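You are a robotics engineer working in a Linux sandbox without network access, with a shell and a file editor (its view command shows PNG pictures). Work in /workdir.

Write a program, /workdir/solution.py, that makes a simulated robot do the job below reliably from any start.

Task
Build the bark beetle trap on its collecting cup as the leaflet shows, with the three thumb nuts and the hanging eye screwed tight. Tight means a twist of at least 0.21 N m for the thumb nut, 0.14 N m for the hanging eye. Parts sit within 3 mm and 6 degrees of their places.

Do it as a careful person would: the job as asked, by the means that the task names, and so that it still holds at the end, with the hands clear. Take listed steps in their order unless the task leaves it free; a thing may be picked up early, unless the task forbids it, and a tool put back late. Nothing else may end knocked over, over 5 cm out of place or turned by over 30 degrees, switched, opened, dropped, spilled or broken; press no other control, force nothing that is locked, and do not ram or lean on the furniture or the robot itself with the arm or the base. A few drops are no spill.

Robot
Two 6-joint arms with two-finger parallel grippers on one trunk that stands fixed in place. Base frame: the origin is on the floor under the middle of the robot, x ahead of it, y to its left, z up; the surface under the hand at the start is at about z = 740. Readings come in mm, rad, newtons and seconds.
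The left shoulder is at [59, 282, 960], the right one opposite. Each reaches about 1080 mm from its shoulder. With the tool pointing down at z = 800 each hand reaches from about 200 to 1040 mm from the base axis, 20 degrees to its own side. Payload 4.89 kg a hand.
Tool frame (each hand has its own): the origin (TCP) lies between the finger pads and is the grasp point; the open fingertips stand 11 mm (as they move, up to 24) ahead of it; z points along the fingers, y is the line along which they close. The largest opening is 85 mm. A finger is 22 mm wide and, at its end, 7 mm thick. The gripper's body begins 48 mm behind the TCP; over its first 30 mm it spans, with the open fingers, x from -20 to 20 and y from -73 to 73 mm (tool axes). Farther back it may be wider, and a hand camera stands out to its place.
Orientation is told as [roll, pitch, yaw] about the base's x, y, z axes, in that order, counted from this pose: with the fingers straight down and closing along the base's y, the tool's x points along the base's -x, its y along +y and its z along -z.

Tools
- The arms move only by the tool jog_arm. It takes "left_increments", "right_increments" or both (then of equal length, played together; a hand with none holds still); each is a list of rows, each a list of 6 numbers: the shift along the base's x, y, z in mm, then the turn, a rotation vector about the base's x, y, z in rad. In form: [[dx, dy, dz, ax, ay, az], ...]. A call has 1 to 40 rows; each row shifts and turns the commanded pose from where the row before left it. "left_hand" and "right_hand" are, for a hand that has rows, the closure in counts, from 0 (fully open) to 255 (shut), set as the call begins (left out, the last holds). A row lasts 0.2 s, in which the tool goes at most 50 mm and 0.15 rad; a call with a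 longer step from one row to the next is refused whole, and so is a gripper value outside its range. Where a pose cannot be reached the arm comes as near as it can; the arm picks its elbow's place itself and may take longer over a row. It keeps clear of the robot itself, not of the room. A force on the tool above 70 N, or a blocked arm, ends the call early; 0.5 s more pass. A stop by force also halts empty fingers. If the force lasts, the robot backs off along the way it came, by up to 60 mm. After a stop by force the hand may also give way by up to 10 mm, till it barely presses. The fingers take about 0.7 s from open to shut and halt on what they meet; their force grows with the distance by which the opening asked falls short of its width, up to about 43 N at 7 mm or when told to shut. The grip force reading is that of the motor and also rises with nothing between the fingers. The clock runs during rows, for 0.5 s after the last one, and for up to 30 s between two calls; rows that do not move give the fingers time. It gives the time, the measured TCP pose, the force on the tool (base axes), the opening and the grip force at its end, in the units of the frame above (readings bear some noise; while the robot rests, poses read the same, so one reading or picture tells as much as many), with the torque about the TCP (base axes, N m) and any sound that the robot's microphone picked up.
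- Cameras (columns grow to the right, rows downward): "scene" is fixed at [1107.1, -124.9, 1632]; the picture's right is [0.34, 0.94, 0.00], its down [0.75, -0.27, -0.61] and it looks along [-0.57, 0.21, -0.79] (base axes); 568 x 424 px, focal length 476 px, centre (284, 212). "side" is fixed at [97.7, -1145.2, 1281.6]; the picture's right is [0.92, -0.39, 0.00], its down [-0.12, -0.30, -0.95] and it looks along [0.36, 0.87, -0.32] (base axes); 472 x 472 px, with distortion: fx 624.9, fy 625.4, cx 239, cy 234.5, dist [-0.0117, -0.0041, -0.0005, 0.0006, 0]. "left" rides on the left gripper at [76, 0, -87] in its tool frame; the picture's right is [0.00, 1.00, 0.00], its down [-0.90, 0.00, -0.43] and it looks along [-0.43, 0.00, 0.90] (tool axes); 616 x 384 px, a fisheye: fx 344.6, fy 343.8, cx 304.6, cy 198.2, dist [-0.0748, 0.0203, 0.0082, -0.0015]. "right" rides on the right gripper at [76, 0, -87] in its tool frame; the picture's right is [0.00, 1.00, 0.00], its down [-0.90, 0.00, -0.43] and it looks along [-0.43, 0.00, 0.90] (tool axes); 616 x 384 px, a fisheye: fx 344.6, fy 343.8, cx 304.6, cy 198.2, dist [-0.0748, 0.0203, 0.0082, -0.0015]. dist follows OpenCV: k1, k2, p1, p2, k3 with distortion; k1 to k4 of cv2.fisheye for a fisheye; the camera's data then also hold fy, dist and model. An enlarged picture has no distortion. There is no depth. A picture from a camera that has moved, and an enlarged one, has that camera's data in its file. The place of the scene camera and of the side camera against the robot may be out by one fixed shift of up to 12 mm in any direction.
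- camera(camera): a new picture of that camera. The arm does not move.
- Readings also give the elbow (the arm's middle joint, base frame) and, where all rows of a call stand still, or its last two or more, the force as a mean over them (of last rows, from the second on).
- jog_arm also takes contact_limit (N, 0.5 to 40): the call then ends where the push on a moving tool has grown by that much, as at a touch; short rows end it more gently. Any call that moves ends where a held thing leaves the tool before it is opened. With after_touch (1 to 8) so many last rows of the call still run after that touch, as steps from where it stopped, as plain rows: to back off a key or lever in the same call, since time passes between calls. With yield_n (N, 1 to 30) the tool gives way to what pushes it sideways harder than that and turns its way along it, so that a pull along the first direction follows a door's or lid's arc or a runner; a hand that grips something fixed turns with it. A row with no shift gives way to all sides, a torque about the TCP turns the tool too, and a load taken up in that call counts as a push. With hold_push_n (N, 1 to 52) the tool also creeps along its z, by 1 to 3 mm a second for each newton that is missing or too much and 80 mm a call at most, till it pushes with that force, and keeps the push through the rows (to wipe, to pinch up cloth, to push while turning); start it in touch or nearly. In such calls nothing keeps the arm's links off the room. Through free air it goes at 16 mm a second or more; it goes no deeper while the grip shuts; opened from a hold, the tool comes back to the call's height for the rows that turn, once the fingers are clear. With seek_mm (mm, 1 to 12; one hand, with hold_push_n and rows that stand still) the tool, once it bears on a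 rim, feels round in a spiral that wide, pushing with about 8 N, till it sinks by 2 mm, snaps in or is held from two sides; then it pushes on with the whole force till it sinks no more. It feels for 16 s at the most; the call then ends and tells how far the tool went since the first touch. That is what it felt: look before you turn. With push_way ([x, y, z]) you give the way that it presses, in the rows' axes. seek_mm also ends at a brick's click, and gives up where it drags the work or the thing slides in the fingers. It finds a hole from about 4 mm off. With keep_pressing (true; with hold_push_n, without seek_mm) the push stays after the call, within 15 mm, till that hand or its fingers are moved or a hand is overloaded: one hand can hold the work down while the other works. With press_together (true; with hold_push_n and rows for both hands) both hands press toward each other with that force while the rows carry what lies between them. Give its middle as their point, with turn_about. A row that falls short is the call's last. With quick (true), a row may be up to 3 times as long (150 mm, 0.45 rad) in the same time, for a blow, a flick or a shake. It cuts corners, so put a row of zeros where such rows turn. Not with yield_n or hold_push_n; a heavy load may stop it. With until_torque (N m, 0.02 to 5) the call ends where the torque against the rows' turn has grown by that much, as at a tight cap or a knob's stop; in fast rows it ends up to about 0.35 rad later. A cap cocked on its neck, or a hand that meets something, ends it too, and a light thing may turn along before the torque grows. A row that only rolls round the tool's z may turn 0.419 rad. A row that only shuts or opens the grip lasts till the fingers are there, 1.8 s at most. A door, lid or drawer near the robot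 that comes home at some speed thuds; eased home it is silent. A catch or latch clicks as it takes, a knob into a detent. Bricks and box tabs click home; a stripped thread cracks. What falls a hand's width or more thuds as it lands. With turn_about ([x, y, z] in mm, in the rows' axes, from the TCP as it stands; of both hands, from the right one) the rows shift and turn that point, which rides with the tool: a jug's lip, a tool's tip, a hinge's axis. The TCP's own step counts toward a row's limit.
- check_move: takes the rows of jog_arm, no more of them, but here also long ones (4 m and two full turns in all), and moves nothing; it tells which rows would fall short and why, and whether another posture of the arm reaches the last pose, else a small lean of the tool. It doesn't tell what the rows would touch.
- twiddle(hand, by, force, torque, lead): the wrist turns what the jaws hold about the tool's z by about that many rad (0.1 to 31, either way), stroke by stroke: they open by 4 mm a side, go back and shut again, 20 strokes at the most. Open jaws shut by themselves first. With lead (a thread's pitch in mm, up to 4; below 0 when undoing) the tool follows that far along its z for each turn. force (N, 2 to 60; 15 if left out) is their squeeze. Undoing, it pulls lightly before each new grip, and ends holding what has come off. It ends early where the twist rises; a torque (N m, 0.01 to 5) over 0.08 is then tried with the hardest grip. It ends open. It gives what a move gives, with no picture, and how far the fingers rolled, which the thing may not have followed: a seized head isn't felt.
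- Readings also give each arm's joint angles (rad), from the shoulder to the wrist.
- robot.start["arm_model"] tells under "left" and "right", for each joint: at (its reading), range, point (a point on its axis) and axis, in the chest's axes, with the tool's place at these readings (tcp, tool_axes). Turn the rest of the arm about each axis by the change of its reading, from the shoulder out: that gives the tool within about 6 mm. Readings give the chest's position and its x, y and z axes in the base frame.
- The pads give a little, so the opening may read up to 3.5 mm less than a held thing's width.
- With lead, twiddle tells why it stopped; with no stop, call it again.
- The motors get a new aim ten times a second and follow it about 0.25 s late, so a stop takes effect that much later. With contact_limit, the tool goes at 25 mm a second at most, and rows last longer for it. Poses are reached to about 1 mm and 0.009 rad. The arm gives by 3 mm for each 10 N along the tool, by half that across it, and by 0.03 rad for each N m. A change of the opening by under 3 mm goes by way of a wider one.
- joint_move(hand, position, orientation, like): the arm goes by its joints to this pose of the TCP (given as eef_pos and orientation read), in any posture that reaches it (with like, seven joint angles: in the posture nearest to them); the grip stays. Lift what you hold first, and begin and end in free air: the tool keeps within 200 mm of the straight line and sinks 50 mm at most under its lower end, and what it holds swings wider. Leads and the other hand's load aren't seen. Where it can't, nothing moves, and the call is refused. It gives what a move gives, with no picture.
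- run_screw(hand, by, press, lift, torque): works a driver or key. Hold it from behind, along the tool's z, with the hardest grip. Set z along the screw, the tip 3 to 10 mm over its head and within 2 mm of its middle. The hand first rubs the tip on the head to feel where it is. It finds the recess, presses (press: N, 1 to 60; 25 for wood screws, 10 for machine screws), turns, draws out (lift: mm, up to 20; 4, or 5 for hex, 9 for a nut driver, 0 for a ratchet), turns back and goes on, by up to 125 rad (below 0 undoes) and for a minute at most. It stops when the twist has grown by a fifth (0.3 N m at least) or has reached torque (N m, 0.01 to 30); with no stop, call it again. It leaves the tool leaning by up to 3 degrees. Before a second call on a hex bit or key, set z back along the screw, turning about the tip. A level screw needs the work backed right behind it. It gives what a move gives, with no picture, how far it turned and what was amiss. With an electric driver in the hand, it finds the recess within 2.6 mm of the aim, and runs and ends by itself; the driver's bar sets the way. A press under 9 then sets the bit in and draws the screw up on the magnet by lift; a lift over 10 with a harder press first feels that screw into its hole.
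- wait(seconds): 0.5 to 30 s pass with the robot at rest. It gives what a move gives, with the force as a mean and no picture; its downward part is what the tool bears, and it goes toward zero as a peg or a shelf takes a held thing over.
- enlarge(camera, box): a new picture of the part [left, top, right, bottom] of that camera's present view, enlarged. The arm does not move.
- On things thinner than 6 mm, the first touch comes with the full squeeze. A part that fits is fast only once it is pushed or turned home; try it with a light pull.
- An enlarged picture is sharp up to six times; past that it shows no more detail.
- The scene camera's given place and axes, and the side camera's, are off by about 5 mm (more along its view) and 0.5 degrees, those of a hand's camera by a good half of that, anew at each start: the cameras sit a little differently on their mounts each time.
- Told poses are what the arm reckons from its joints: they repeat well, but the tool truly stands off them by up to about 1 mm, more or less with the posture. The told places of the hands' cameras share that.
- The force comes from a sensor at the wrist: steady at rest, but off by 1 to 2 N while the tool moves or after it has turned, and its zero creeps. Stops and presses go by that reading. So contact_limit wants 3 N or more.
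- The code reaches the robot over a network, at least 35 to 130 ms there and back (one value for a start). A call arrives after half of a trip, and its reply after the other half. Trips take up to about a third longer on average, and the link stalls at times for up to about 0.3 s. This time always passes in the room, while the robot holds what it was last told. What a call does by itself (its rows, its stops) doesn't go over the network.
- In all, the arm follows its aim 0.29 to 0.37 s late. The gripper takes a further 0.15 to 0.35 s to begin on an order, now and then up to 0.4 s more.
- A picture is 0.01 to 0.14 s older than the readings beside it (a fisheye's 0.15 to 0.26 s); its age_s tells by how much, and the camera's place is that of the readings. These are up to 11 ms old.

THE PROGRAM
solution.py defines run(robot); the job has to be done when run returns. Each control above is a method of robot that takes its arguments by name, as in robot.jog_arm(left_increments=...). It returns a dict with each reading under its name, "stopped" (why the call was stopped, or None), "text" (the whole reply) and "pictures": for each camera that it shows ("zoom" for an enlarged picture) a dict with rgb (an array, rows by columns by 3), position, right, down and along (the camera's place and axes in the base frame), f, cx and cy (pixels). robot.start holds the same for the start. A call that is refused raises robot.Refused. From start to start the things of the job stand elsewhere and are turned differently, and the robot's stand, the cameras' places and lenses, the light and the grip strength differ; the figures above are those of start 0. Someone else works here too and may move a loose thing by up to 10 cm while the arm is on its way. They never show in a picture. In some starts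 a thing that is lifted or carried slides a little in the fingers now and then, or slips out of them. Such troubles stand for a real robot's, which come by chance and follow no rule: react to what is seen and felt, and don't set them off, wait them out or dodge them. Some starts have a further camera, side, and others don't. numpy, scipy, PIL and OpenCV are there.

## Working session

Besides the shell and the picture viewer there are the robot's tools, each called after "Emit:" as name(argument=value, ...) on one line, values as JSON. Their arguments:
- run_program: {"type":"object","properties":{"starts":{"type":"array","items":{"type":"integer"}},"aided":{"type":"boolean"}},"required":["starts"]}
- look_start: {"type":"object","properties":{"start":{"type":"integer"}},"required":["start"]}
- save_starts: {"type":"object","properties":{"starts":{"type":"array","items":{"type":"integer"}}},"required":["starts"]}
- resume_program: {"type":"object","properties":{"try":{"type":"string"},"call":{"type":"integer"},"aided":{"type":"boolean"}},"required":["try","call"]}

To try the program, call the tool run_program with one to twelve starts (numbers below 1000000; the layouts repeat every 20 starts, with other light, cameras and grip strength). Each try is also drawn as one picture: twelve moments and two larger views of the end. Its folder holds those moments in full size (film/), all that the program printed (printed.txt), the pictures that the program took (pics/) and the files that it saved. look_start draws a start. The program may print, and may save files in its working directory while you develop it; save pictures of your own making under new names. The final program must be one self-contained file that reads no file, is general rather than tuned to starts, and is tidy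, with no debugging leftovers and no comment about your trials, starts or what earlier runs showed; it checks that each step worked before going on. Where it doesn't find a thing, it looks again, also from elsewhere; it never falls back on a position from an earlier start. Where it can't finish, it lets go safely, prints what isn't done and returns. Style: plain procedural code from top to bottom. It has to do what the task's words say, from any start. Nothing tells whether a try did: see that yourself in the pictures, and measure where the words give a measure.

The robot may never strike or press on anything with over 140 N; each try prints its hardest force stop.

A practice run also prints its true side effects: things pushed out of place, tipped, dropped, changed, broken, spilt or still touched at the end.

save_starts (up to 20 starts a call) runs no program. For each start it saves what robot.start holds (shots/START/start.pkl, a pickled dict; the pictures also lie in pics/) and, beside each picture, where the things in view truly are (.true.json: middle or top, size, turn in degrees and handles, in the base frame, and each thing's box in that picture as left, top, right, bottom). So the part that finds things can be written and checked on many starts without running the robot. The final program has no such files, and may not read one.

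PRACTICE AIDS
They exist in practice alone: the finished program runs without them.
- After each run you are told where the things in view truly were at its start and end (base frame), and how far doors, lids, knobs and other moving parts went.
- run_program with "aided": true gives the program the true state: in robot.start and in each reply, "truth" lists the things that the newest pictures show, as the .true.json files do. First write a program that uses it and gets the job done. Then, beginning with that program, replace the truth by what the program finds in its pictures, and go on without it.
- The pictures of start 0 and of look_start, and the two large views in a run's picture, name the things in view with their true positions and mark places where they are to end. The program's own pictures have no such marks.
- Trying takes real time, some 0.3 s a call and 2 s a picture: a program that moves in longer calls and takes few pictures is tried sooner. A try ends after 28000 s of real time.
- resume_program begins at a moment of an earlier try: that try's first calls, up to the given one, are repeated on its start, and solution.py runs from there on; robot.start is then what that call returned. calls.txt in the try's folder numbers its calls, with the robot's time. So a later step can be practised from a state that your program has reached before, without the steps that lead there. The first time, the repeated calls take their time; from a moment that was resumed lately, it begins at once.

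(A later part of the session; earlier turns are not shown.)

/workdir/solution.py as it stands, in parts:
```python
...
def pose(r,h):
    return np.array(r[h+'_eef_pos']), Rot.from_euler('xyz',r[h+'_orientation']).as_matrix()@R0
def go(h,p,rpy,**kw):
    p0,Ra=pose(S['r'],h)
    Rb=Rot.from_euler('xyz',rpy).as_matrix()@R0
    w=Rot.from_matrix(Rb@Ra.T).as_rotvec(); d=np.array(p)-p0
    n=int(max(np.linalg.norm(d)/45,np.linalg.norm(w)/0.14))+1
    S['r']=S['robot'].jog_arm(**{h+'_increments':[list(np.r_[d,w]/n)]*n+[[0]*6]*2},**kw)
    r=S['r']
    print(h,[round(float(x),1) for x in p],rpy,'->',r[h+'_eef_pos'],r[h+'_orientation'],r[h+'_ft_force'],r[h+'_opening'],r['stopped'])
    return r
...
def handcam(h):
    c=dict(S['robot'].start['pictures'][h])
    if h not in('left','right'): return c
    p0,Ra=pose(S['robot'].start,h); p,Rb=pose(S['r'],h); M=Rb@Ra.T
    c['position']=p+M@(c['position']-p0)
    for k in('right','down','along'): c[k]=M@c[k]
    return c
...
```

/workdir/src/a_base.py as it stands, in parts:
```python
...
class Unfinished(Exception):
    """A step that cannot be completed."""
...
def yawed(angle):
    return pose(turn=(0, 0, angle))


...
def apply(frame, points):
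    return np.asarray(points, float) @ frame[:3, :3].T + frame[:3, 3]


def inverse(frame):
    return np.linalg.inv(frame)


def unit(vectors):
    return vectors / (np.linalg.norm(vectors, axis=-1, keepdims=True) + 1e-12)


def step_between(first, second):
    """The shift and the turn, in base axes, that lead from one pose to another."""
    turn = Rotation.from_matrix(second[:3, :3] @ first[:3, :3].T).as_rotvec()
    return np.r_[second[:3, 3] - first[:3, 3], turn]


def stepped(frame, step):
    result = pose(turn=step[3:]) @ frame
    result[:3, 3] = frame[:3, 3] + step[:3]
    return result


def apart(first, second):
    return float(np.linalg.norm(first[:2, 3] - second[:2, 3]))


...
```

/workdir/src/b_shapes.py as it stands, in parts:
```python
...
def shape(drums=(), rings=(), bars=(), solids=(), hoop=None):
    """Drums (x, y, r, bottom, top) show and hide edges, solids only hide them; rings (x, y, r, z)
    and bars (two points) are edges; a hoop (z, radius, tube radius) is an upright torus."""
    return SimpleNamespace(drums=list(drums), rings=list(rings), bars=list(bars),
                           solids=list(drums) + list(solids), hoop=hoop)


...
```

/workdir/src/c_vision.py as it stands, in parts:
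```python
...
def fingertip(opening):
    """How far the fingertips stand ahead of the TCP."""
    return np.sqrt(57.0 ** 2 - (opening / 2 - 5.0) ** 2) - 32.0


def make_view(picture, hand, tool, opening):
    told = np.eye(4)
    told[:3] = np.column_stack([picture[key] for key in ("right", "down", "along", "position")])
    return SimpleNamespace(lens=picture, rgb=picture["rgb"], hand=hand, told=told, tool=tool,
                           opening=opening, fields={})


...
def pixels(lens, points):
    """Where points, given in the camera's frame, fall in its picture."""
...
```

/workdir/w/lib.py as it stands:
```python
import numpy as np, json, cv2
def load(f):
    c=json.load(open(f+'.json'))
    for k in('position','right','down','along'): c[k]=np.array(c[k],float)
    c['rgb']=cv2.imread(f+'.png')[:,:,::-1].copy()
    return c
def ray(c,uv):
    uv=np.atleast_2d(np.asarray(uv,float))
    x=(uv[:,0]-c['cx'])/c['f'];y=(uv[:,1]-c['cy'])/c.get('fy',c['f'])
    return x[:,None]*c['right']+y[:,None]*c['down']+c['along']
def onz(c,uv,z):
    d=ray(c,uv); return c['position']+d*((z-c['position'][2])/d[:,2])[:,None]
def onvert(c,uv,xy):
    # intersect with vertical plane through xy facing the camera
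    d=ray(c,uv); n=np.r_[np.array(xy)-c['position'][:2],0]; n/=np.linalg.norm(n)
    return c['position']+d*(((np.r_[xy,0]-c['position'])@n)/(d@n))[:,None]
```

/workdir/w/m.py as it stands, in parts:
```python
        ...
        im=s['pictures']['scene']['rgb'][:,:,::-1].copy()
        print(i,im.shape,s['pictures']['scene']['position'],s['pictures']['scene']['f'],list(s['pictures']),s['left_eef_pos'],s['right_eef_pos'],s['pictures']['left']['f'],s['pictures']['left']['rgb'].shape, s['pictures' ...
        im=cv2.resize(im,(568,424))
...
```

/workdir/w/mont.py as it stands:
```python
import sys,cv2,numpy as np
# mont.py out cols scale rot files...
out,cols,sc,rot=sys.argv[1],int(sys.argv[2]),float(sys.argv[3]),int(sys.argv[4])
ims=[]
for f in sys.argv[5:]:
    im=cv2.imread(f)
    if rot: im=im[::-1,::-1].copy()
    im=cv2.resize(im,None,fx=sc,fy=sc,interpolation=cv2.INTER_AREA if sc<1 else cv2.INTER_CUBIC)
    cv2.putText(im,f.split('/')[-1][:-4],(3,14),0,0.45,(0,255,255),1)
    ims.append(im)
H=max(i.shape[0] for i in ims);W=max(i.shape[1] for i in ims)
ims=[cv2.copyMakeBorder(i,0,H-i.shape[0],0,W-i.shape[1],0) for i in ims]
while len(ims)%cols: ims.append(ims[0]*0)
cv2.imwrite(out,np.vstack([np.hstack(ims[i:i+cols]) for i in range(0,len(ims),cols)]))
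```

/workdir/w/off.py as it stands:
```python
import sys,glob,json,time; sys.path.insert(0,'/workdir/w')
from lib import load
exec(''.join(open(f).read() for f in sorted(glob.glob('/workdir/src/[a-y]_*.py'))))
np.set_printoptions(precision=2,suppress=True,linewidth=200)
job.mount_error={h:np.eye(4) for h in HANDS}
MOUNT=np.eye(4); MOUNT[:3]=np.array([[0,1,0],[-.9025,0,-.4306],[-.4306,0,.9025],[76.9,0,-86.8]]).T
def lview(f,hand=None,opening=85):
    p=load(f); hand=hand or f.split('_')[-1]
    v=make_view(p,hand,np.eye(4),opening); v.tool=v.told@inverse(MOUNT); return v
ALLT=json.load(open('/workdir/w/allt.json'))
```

```bash
cd /workdir/src && cat > e_arm.py <<'E'
# ---------------------------------------------------------------- the arms' reach and room

DOWN = np.diag([-1.0, 1.0, -1.0, 1.0])
TRAVEL_Z = TABLE + 345.0
UPPER_ARM, FOREARM = 425.0, 392.0


def tool_pose(position, yaw=0.0, pitch=0.0):
    return pose(position, (0, 0, yaw)) @ pose(turn=(0, pitch, 0)) @ DOWN


def at_height(frame, z):
    return up(z - frame[2, 3]) @ frame


def arm_posture(hand, tool):
    """The links (start, end, radius) and the wrist's roll for a tool pose, and whether the arm reaches it."""
    axis = tool[:3, 2]
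    wrist = tool[:3, 3] - 242.0 * axis
    span = wrist - job.base[hand]
    heading = np.arctan2(span[1], span[0]) + SIDE[hand] * np.arcsin(min(1.0, 134.0 / np.hypot(*span[:2])))
    ahead = np.array([np.cos(heading), np.sin(heading), 0.0])
    left = np.array([-ahead[1], ahead[0], 0.0])
    forward = unit(np.cross(axis, left))
    knuckle = wrist - 100.0 * forward
    forearm_end = knuckle + SIDE[hand] * 127.0 * left
    out, rise = (forearm_end - job.base[hand]) @ ahead, forearm_end[2] - job.base[hand][2]
    stretch = np.hypot(out, rise)
    cosine = (stretch ** 2 + FOREARM ** 2 - UPPER_ARM ** 2) / (2 * stretch * FOREARM)
    slope = np.arctan2(rise, out) - np.arccos(np.clip(cosine, -1, 1))
    elbow = forearm_end - FOREARM * (np.cos(slope) * ahead + (0, 0, np.sin(slope)))
    roll = np.arctan2(tool[:3, 1] @ forward, -tool[:3, 0] @ forward)
    links = [(wrist + 10 * forward, knuckle - 10 * forward, 42.0), (knuckle, forearm_end + SIDE[hand] * 20 * left, 42.0),
             (forearm_end, elbow, 42.0)]
    return SimpleNamespace(links=links, roll=roll, reaches=170 < out and stretch < 806 and abs(roll) < 2.9)


def reachable(hand, tool):
    """Whether the arm reaches the pose, coming straight down from its travel height."""
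    return all(arm_posture(hand, frame).reaches for frame in (tool, at_height(tool, max(TRAVEL_Z, tool[2, 3]))))


def clearance(hand, tool, opening, points):
    """The least distance from the hand and the arm to the points."""
    half, tip = opening / 2, fingertip(opening)
    boxes = [((-11, half, tip - 38), (11, half + 7, tip)), ((-8, half, tip - 38), (8, half + 13, tip - 6)),
             ((-18, half, -48), (18, half + 32, tip - 38)), ((-18, half, -48), (18, min(half + 48, 73), tip - 55)),
             ((-20, 0, -95), (20, 73, -47)), ((65, 0, -115), (99, 15, -77)), ((0, 0, -123), (70, 6, -95)),
             ((-56, 0, -120), (0, 15, -77))]
    local = apply(inverse(tool), points)
    local[:, 1] = np.abs(local[:, 1])
    local = local[np.abs(local[:, :2]).max(1) < 130]
    gaps = [np.linalg.norm(local - np.clip(local, low, high), axis=1) for low, high in boxes]
    gaps.append(np.hypot(np.maximum(np.hypot(local[:, 0], local[:, 1]) - 41, 0), np.maximum(local[:, 2] + 94, 0)))
    high = points[points[:, 2] > tool[2, 3] + 40]
    for start, end, radius in arm_posture(hand, tool).links:
        share = np.clip((high - start) @ (end - start) / ((end - start) ** 2).sum(), 0, 1)
        gaps.append(np.linalg.norm(high - start - np.outer(share, end - start), axis=1) - radius)
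    return float(np.concatenate(gaps).min(initial=30.0))


def skin(drums, spacing=7.0):
    """Points on the walls of drums (x, y, r, bottom, top)."""
    points = []
    for x, y, radius, bottom, top in drums:
        angles = np.linspace(0, 2 * np.pi, max(6, int(2 * np.pi * radius / spacing)), endpoint=False)
        for z in np.arange(top, bottom - 0.1, -1.5 * spacing):
            points.append(np.c_[x + radius * np.cos(angles), y + radius * np.sin(angles), z + 0 * angles])
    return np.vstack(points)


SKINS = {kind: skin([(0, 0, RADIUS[kind], 0, HEIGHT[kind])], 5.0) for kind in ROLLING + ("nut", "eye")}
SKINS.update(
    cup=skin(SHAPES["cup"].solids + [(x, y, 3.0, ROD_TOP, ROD_TOP) for x, y in ROD_XY] + [(0, 0, 46.3, 20, 60)]),
    funnel=skin([(0, 0, 54.2, 42, 56)] + [(x, y, 10.5, 52, 52) for x, y in ROD_XY]),
    holder=skin([(0, 0, 14.6, 0, 22)] + [(x, y, 10.5, PLATE, PLATE) for x, y in ROD_XY]),
    roof=skin([(0, 0, 84, 3, 3), (0, 0, 12.8, 16, STUD_TOP)]),
    sieve=skin([(0, 0, 44, 4, 4), (0, 0, 7, 4, 24)]))


def obstacles(ignored=None):
    return np.vstack([job.leaflet] + [apply(part.frame, SKINS[part.kind])
                                      for part in job.parts + job.fitted if part is not ignored])


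# ---------------------------------------------------------------- moving

REST = [0.0] * 6


def tool_now(hand):
    turn = Rotation.from_euler("xyz", job.reading[hand + "_orientation"]).as_rotvec()
    return pose(job.reading[hand + "_eef_pos"], turn) @ DOWN


def closure(opening):
    return int(np.clip(round(255 * (1 - opening / 85.0)), 0, 255))


def rows_to(hand, target, stride):
    """Rows from the commanded pose to the target that roll the wrist the way its joint allows."""
    start = job.aim[hand]
    roll = arm_posture(hand, target).roll - arm_posture(hand, start).roll
    swing = step_between(start, target @ yawed(-roll))
    count = int(max(np.linalg.norm(swing[:3]) / stride, (np.linalg.norm(swing[3:]) + abs(roll)) / 0.145)) + 1
    shares = np.cumsum([0, 0.3, 0.7] + [1] * (count - 2) + [0.7, 0.3] if count > 2 else [0] + [1] * count) / count
    poses = [stepped(start, share * swing) @ yawed(share * roll) for share in shares]
    return [step_between(a, b).tolist() for a, b in zip(poses, poses[1:])]


def play(hand, rows, opening=None, **options):
    """Plays rows and keeps track of the commanded pose; tells whether they ran to their end."""
    if opening is not None:
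        options[hand + "_hand"] = closure(opening)
    for first in range(0, len(rows), 40):
        poses = [job.aim[hand]]
        for row in rows[first:first + 40]:
            poses += [stepped(poses[-1], share * np.array(row)) for share in np.linspace(0.1, 1, 10)]
        job.reading = job.robot.jog_arm(**{hand + "_increments": rows[first:first + 40]}, **options)
        now = tool_now(hand)
        misses = [np.linalg.norm((frame - now)[:3] * (70, 70, 70, 1)) for frame in poses]
        if job.reading["stopped"] or misses[-1] > 5:
            job.aim[hand] = poses[np.argmin(misses)] if min(misses) < 2 else now
            return False
        job.aim[hand] = poses[-1]
    return True


def move(hand, target, stride=45.0, **options):
    if not play(hand, rows_to(hand, target, stride) + [REST], **options):
        raise Unfinished(f"the {hand} arm did not get where it was sent ({job.reading['stopped']})")


def feel_towards(hand, target, limit=6.0, stride=5.0):
    """Moves slowly and stops at a touch; tells whether the way was free."""
    return play(hand, rows_to(hand, target, stride) + [REST], contact_limit=limit)


def set_fingers(hand, opening):
    play(hand, [REST], opening=opening)
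    return job.reading[hand + "_opening"]


def rise(hand):
    if job.aim[hand][2, 3] < TRAVEL_Z - 2:
        move(hand, at_height(job.aim[hand], TRAVEL_Z), 35.0)


def park(hand):
    rest = tool_pose((470, SIDE[hand] * 500, TRAVEL_Z + 15))
    if apart(job.aim[hand], rest) > 5:
        rise(hand)
        move(hand, rest)


def travel(hand, target, **options):
    """Goes to the target over everything on the table, with the other arm out of the way."""
    other = HANDS[1 - HANDS.index(hand)]
    if SIDE[hand] * (target[1, 3] - job.aim[other][1, 3]) < 450:
        park(other)
    above = at_height(target, max(TRAVEL_Z, target[2, 3]))
    rise(hand)
    move(hand, above, **options)
    if target[2, 3] < above[2, 3] - 0.5:
        move(hand, target, 35.0)


def look(hand, points=None, margin=0.0):
    """A picture from the hand's camera; with points, an enlarged one that shows them."""
    tool, opening = tool_now(hand), job.reading[hand + "_opening"]
    if points is None:
        return make_view(job.robot.camera(camera=hand)["pictures"][hand], hand, tool, opening)
    lens = job.robot.start["pictures"][hand]
    local = apply(inverse(tool @ job.mount[hand] @ job.mount_error[hand]), points)
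    spots = np.vstack([pixels(lens, local + (shift, shift, 0)) for shift in (-margin, margin)])
    size = np.array(lens["rgb"].shape[1::-1])
    half = np.minimum(max(np.ptp(spots, axis=0).max() / 2, size[0] / 12), size / 2)
    middle = np.clip((spots.min(0) + spots.max(0)) / 2, half, size - half)
    box = [int(value) for value in (*(middle - half), *(middle + half))]
    return make_view(job.robot.enlarge(camera=hand, box=box)["pictures"]["zoom"], hand, tool, opening)


def begin(robot):
    start = robot.start
    job.robot, job.reading = robot, start
    job.aim = {hand: tool_now(hand) for hand in HANDS}
    job.base = {hand: np.add(start["chest position"], start["arm_model"][hand]["point"][0]) for hand in HANDS}
    job.mount = {hand: inverse(job.aim[hand]) @ make_view(start["pictures"][hand], hand, None, 0).told
                 for hand in HANDS}
    job.mount_error = {hand: np.eye(4) for hand in HANDS}
    job.parts, job.fitted, job.leaflet = [], [], np.zeros((0, 3))


def survey_views(shift):
    """Flies both hands over the table and takes a whole and an enlarged picture at each stop."""
    views = []
    for hand in HANDS:
        rise(hand)
    stops = [(490, 0, 0.25), (650, 0, 0.22), (770, 0, -0.05), (770, 240, -0.05), (650, 240, 0.22), (490, 240, 0.25)]
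    for x, y, pitch in stops:
        targets = {hand: tool_pose((x + shift[0], y + shift[1] - 105 + SIDE[hand] * 240, TRAVEL_Z), 0, pitch)
                   for hand in HANDS}
        for hand in sorted(HANDS, key=lambda hand: SIDE[hand] * (job.aim[hand] - targets[hand])[1, 3]):
            move(hand, targets[hand], opening=85)
        for hand in HANDS:
            views += [look(hand), look(hand, apply(targets[hand], [(-10, 0, 300)]), 140)]
    return views


E
cd .. && cat > w/build.sh <<'E'
#!/bin/bash
# build.sh [extra files]
cd /workdir; cat src/[a-y]_*.py "$@" > solution.py; python3 -m py_compile solution.py
E
chmod +x w/build.sh; cat > w/t.py <<'E'
exec(open('/workdir/w/off.py').read())
job.base={'left':np.array([60,420,960.]),'right':np.array([60,-420,960.])}
for h,p,o in (('right',[610.6,-346,764.3],[0.004,0.002,1.573]),('right',[619.4,-150.2,1050],[.005,-.597,-.005]),('left',[559.4,300.7,1100.3],[-.002,-.004,0])):
    job.reading={h+'_eef_pos':p,h+'_orientation':o}
    T=tool_now(h);a=arm_posture(h,T);print(a.roll,arm_posture(h,T@yawed(.1)).roll,a.links[2][1],a.reaches)
E
python3 w/t.py; cat > w/x.py <<'E'
import pickle
def run(robot):
    begin(robot)
    views=survey_views((0,0))
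    pickle.dump([(v.lens,v.hand,v.tool,v.opening) for v in views],open('survey.pkl','wb'))
E
w/build.sh w/x.py
```

```text
-1.6819064725281145 -1.5819064725281147 [ 273.78 -436.33 1327.02] True
0.25122228397420604 0.3512222839742061 [ 110.16 -397.38 1381.48] True
0.03057957073772556 0.13057957073772553 [  65.15  413.15 1384.97] True
```

Emit:
run_program(starts=[6,12,14,15,16,17], aided=true)

```text
start 6: the program ran to its end; ended at 28 s after 37 calls; force stops 0; side effects: none; picture: runs/008_start6/film.png
truly, at the start (base frame, mm): collecting cup middle [583.0, 49.0, 868.0], turned -76.0 degrees; trap funnel middle [490.0, 460.0, 772.0], turned -59.0 degrees; trap funnel middle [442.0, 276.0, 772.0], turned 5.0 degrees; trap funnel middle [715.0, 245.0, 772.0], turned -7.0 degrees; short spacer middle [708.0, -66.0, 760.0], turned -47.0 degrees; short spacer middle [710.0, -123.0, 760.0], turned 175.0 degrees; short spacer middle [694.0, -11.0, 760.0], turned -5.0 degrees; short spacer middle [583.0, -269.0, 764.0], turned -36.0 degrees; short spacer middle [656.0, -182.0, 764.0], turned -108.0 degrees; short spacer middle [618.0, -75.0, 764.0], turned 100.0 degrees; long spacer middle [601.0, -337.0, 769.0], turned -143.0 degrees; long spacer middle [702.0, -356.0, 765.0], turned -81.0 degrees; long spacer middle [383.0, -119.0, 765.0], turned -12.0 degrees; drain sieve middle [442.0, -287.0, 756.0], turned -81.0 degrees; lure holder middle [481.0, -143.0, 755.0], turned -90.0 degrees; lure vial middle [420.0, 78.0, 760.0], turned -28.0 degrees
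truly, at the end (base frame, mm): collecting cup middle [583.0, 49.0, 868.0], turned -76.0 degrees; trap funnel middle [490.0, 460.0, 772.0], turned -59.0 degrees; trap funnel middle [442.0, 276.0, 772.0], turned 5.0 degrees; trap funnel middle [715.0, 245.0, 772.0], turned -7.0 degrees; short spacer middle [708.0, -66.0, 760.0], turned -47.0 degrees; short spacer middle [710.0, -123.0, 760.0], turned 175.0 degrees; short spacer middle [694.0, -11.0, 760.0], turned -5.0 degrees; short spacer middle [583.0, -269.0, 764.0], turned -36.0 degrees; short spacer middle [656.0, -182.0, 764.0], turned -108.0 degrees; short spacer middle [618.0, -75.0, 764.0], turned 100.0 degrees; long spacer middle [601.0, -337.0, 769.0], turned -143.0 degrees; long spacer middle [702.0, -356.0, 765.0], turned -81.0 degrees; long spacer middle [383.0, -119.0, 765.0], turned -12.0 degrees; drain sieve middle [442.0, -287.0, 756.0], turned -81.0 degrees; lure holder middle [481.0, -143.0, 755.0], turned -90.0 degrees; lure vial middle [420.0, 78.0, 760.0], turned -28.0 degrees

start 12: the program ran to its end; ended at 30 s after 38 calls; force stops 0; side effects: none; picture: runs/008_start12/film.png
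truly, at the start (base frame, mm): collecting cup middle [573.0, 14.0, 868.0], turned -88.0 degrees; trap funnel middle [416.0, 438.0, 772.0], turned 44.0 degrees; trap funnel middle [480.0, 222.0, 772.0], turned -58.0 degrees; trap funnel middle [741.0, 75.0, 768.0], turned -82.0 degrees; short spacer middle [708.0, -332.0, 760.0], turned 124.0 degrees; short spacer middle [375.0, -33.0, 760.0], turned 131.0 degrees; short spacer middle [699.0, -117.0, 760.0], turned -86.0 degrees; short spacer middle [578.0, -133.0, 764.0], turned 127.0 degrees; short spacer middle [533.0, -457.0, 760.0], turned 109.0 degrees; short spacer middle [592.0, -170.0, 764.0], turned 125.0 degrees; long spacer middle [642.0, -118.0, 769.0], turned -100.0 degrees; long spacer middle [457.0, 45.0, 765.0], turned 30.0 degrees; long spacer middle [449.0, -416.0, 765.0], turned -63.0 degrees; drain sieve middle [457.0, -343.0, 756.0], turned -90.0 degrees; lure holder middle [481.0, -193.0, 755.0], turned -90.0 degrees; lure vial middle [709.0, -163.0, 760.0], turned -175.0 degrees
truly, at the end (base frame, mm): collecting cup middle [573.0, 14.0, 868.0], turned -88.0 degrees; trap funnel middle [416.0, 438.0, 772.0], turned 44.0 degrees; trap funnel middle [480.0, 222.0, 772.0], turned -58.0 degrees; trap funnel middle [741.0, 75.0, 768.0], turned -82.0 degrees; short spacer middle [708.0, -332.0, 760.0], turned 124.0 degrees; short spacer middle [375.0, -33.0, 760.0], turned 131.0 degrees; short spacer middle [699.0, -117.0, 760.0], turned -86.0 degrees; short spacer middle [578.0, -133.0, 764.0], turned 127.0 degrees; short spacer middle [533.0, -457.0, 760.0], turned 109.0 degrees; short spacer middle [592.0, -170.0, 764.0], turned 125.0 degrees; long spacer middle [642.0, -118.0, 769.0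], turned -100.0 degrees; long spacer middle [457.0, 45.0, 765.0], turned 30.0 degrees; long spacer middle [449.0, -416.0, 765.0], turned -63.0 degrees; drain sieve middle [457.0, -343.0, 756.0], turned -90.0 degrees; lure holder middle [481.0, -193.0, 755.0], turned -90.0 degrees; lure vial middle [709.0, -163.0, 760.0], turned -175.0 degrees

start 14: the program ran to its end; ended at 28 s after 37 calls; force stops 0; side effects: none; picture: runs/008_start14/film.png
truly, at the start (base frame, mm): collecting cup middle [663.0, 72.0, 868.0], turned -79.0 degrees; trap funnel middle [637.0, 478.0, 772.0], turned -63.0 degrees; trap funnel middle [628.0, 306.0, 772.0], turned -63.0 degrees; trap funnel middle [797.0, 286.0, 772.0], turned -63.0 degrees; short spacer middle [849.0, -167.0, 760.0], turned -28.0 degrees; short spacer middle [518.0, -301.0, 760.0], turned 76.0 degrees; short spacer middle [875.0, 89.0, 760.0], turned 20.0 degrees; short spacer middle [836.0, -17.0, 760.0], turned -20.0 degrees; short spacer middle [755.0, -75.0, 764.0], turned 120.0 degrees; short spacer middle [805.0, -174.0, 764.0], turned -45.0 degrees; long spacer middle [875.0, 137.0, 765.0], turned -167.0 degrees; long spacer middle [514.0, -251.0, 765.0], turned 85.0 degrees; long spacer middle [790.0, 21.0, 765.0], turned 60.0 degrees; drain sieve middle [621.0, -292.0, 756.0], turned -145.0 degrees; lure holder middle [631.0, -143.0, 755.0], turned -90.0 degrees; lure vial middle [746.0, -381.0, 760.0], turned 4.0 degrees
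truly, at the end (base frame, mm): collecting cup middle [663.0, 72.0, 868.0], turned -79.0 degrees; trap funnel middle [637.0, 478.0, 772.0], turned -63.0 degrees; trap funnel middle [628.0, 306.0, 772.0], turned -63.0 degrees; trap funnel middle [797.0, 286.0, 772.0], turned -63.0 degrees; short spacer middle [849.0, -167.0, 760.0], turned -28.0 degrees; short spacer middle [518.0, -301.0, 760.0], turned 76.0 degrees; short spacer middle [875.0, 89.0, 760.0], turned 20.0 degrees; short spacer middle [836.0, -17.0, 760.0], turned -20.0 degrees; short spacer middle [755.0, -75.0, 764.0], turned 120.0 degrees; short spacer middle [805.0, -174.0, 764.0], turned -45.0 degrees; long spacer middle [875.0, 137.0, 765.0], turned -167.0 degrees; long spacer middle [514.0, -251.0, 765.0], turned 85.0 degrees; long spacer middle [790.0, 21.0, 765.0], turned 60.0 degrees; drain sieve middle [621.0, -292.0, 756.0], turned -145.0 degrees; lure holder middle [631.0, -143.0, 755.0], turned -90.0 degrees; lure vial middle [746.0, -381.0, 760.0], turned 4.0 degrees

start 15: the program ran to its end; ended at 26 s after 37 calls; force stops 0; side effects: none; picture: runs/008_start15/film.png
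truly, at the start (base frame, mm): collecting cup middle [529.0, 31.0, 868.0], turned 21.0 degrees; trap funnel middle [483.0, 429.0, 772.0], turned -53.0 degrees; trap funnel middle [504.0, 257.0, 772.0], turned -53.0 degrees; trap funnel middle [673.0, 268.0, 772.0], turned -53.0 degrees; short spacer middle [708.0, -105.0, 760.0], turned -142.0 degrees; short spacer middle [667.0, -467.0, 760.0], turned -31.0 degrees; short spacer middle [561.0, -454.0, 760.0], turned 165.0 degrees; short spacer middle [708.0, 7.0, 760.0], turned 13.0 degrees; short spacer middle [367.0, -163.0, 760.0], turned 68.0 degrees; short spacer middle [708.0, -194.0, 760.0], turned 49.0 degrees; long spacer middle [392.0, 9.0, 765.0], turned -163.0 degrees; long spacer middle [597.0, -454.0, 765.0], turned -177.0 degrees; long spacer middle [374.0, 78.0, 765.0], turned -6.0 degrees; drain sieve middle [457.0, -343.0, 756.0], turned -90.0 degrees; lure holder middle [481.0, -193.0, 755.0], turned -90.0 degrees; lure vial middle [366.0, -351.0, 760.0], turned -74.0 degrees
truly, at the end (base frame, mm): collecting cup middle [529.0, 31.0, 868.0], turned 21.0 degrees; trap funnel middle [483.0, 429.0, 772.0], turned -53.0 degrees; trap funnel middle [504.0, 257.0, 772.0], turned -53.0 degrees; trap funnel middle [673.0, 268.0, 772.0], turned -53.0 degrees; short spacer middle [708.0, -105.0, 760.0], turned -142.0 degrees; short spacer middle [667.0, -467.0, 760.0], turned -31.0 degrees; short spacer middle [561.0, -454.0, 760.0], turned 165.0 degrees; short spacer middle [708.0, 7.0, 760.0], turned 13.0 degrees; short spacer middle [367.0, -163.0, 760.0], turned 68.0 degrees; short spacer middle [708.0, -194.0, 760.0], turned 49.0 degrees; long spacer middle [392.0, 9.0, 765.0], turned -163.0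 degrees; long spacer middle [597.0, -454.0, 765.0], turned -177.0 degrees; long spacer middle [374.0, 78.0, 765.0], turned -6.0 degrees; drain sieve middle [457.0, -343.0, 756.0], turned -90.0 degrees; lure holder middle [481.0, -193.0, 755.0], turned -90.0 degrees; lure vial middle [366.0, -351.0, 760.0], turned -74.0 degrees

start 16: the program ran to its end; ended at 27 s after 37 calls; force stops 0; side effects: none; picture: runs/008_start16/film.png
truly, at the start (base frame, mm): collecting cup middle [573.0, 24.0, 868.0], turned -170.0 degrees; trap funnel middle [447.0, 450.0, 772.0], turned -64.0 degrees; trap funnel middle [435.0, 278.0, 772.0], turned -64.0 degrees; trap funnel middle [604.0, 255.0, 772.0], turned -64.0 degrees; short spacer middle [650.0, -293.0, 760.0], turned -178.0 degrees; short spacer middle [550.0, -231.0, 764.0], turned 45.0 degrees; short spacer middle [345.0, 19.0, 760.0], turned 94.0 degrees; short spacer middle [575.0, -116.0, 764.0], turned -29.0 degrees; short spacer middle [325.0, -271.0, 760.0], turned -16.0 degrees; short spacer middle [556.0, -308.0, 764.0], turned -82.0 degrees; long spacer middle [525.0, -270.0, 769.0], turned -5.0 degrees; long spacer middle [374.0, -437.0, 747.0], turned -145.0 degrees; long spacer middle [647.0, -175.0, 765.0], turned -132.0 degrees; drain sieve middle [407.0, -343.0, 756.0], turned -90.0 degrees; lure holder middle [431.0, -193.0, 755.0], turned -90.0 degrees; lure vial middle [427.0, -437.0, 760.0], turned -27.0 degrees
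truly, at the end (base frame, mm): collecting cup middle [573.0, 24.0, 868.0], turned -170.0 degrees; trap funnel middle [447.0, 450.0, 772.0], turned -64.0 degrees; trap funnel middle [435.0, 278.0, 772.0], turned -64.0 degrees; trap funnel middle [604.0, 255.0, 772.0], turned -64.0 degrees; short spacer middle [650.0, -293.0, 760.0], turned -178.0 degrees; short spacer middle [550.0, -231.0, 764.0], turned 45.0 degrees; short spacer middle [345.0, 19.0, 760.0], turned 94.0 degrees; short spacer middle [575.0, -116.0, 764.0], turned -29.0 degrees; short spacer middle [325.0, -271.0, 760.0], turned -16.0 degrees; short spacer middle [556.0, -308.0, 764.0], turned -82.0 degrees; long spacer middle [525.0, -270.0, 769.0], turned -5.0 degrees; long spacer middle [374.0, -437.0, 747.0], turned -145.0 degrees; long spacer middle [647.0, -175.0, 765.0], turned -132.0 degrees; drain sieve middle [407.0, -343.0, 756.0], turned -90.0 degrees; lure holder middle [431.0, -193.0, 755.0], turned -90.0 degrees; lure vial middle [427.0, -437.0, 760.0], turned -27.0 degrees

start 17: the program ran to its end; ended at 30 s after 37 calls; force stops 0; side effects: none; picture: runs/008_start17/film.png
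truly, at the start (base frame, mm): collecting cup middle [533.0, 57.0, 868.0], turned 1.0 degrees; trap funnel middle [492.0, 525.0, 772.0], turned 91.0 degrees; trap funnel middle [490.0, 328.0, 772.0], turned -175.0 degrees; trap funnel middle [698.0, 281.0, 772.0], turned -63.0 degrees; short spacer middle [664.0, 125.0, 760.0], turned -84.0 degrees; short spacer middle [539.0, -408.0, 760.0], turned -79.0 degrees; short spacer middle [729.0, 110.0, 760.0], turned 137.0 degrees; short spacer middle [626.0, -97.0, 764.0], turned 148.0 degrees; short spacer middle [704.0, -314.0, 764.0], turned 48.0 degrees; short spacer middle [488.0, -388.0, 747.0], turned -4.0 degrees; long spacer middle [595.0, -322.0, 769.0], turned 63.0 degrees; long spacer middle [407.0, -66.0, 765.0], turned -107.0 degrees; long spacer middle [429.0, 14.0, 765.0], turned -133.0 degrees; drain sieve middle [507.0, -293.0, 756.0], turned -90.0 degrees; lure holder middle [531.0, -143.0, 755.0], turned -90.0 degrees; lure vial middle [587.0, -389.0, 760.0], turned 125.0 degrees
truly, at the end (base frame, mm): collecting cup middle [533.0, 57.0, 868.0], turned 1.0 degrees; trap funnel middle [492.0, 525.0, 772.0], turned 91.0 degrees; trap funnel middle [490.0, 328.0, 772.0], turned -175.0 degrees; trap funnel middle [698.0, 281.0, 772.0], turned -63.0 degrees; short spacer middle [664.0, 125.0, 760.0], turned -84.0 degrees; short spacer middle [539.0, -408.0, 760.0], turned -79.0 degrees; short spacer middle [729.0, 110.0, 760.0], turned 137.0 degrees; short spacer middle [626.0, -97.0, 764.0], turned 148.0 degrees; short spacer middle [704.0, -314.0, 764.0], turned 48.0 degrees; short spacer middle [488.0, -388.0, 747.0], turned -4.0 degrees; long spacer middle [595.0, -322.0, 769.0], turned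 63.0 degrees; long spacer middle [407.0, -66.0, 765.0], turned -107.0 degrees; long spacer middle [429.0, 14.0, 765.0], turned -133.0 degrees; drain sieve middle [507.0, -293.0, 756.0], turned -90.0 degrees; lure holder middle [531.0, -143.0, 755.0], turned -90.0 degrees; lure vial middle [587.0, -389.0, 760.0], turned 125.0 degrees
```

```bash
cd /workdir; python3 w/mont.py w/a.png 4 0.75 1 $(for s in 6 12 14 15 16 17; do ls runs/008_start$s/pics/*_zoom.png | sed -n '2p;4p'; done)
```

```text
(no output)
```

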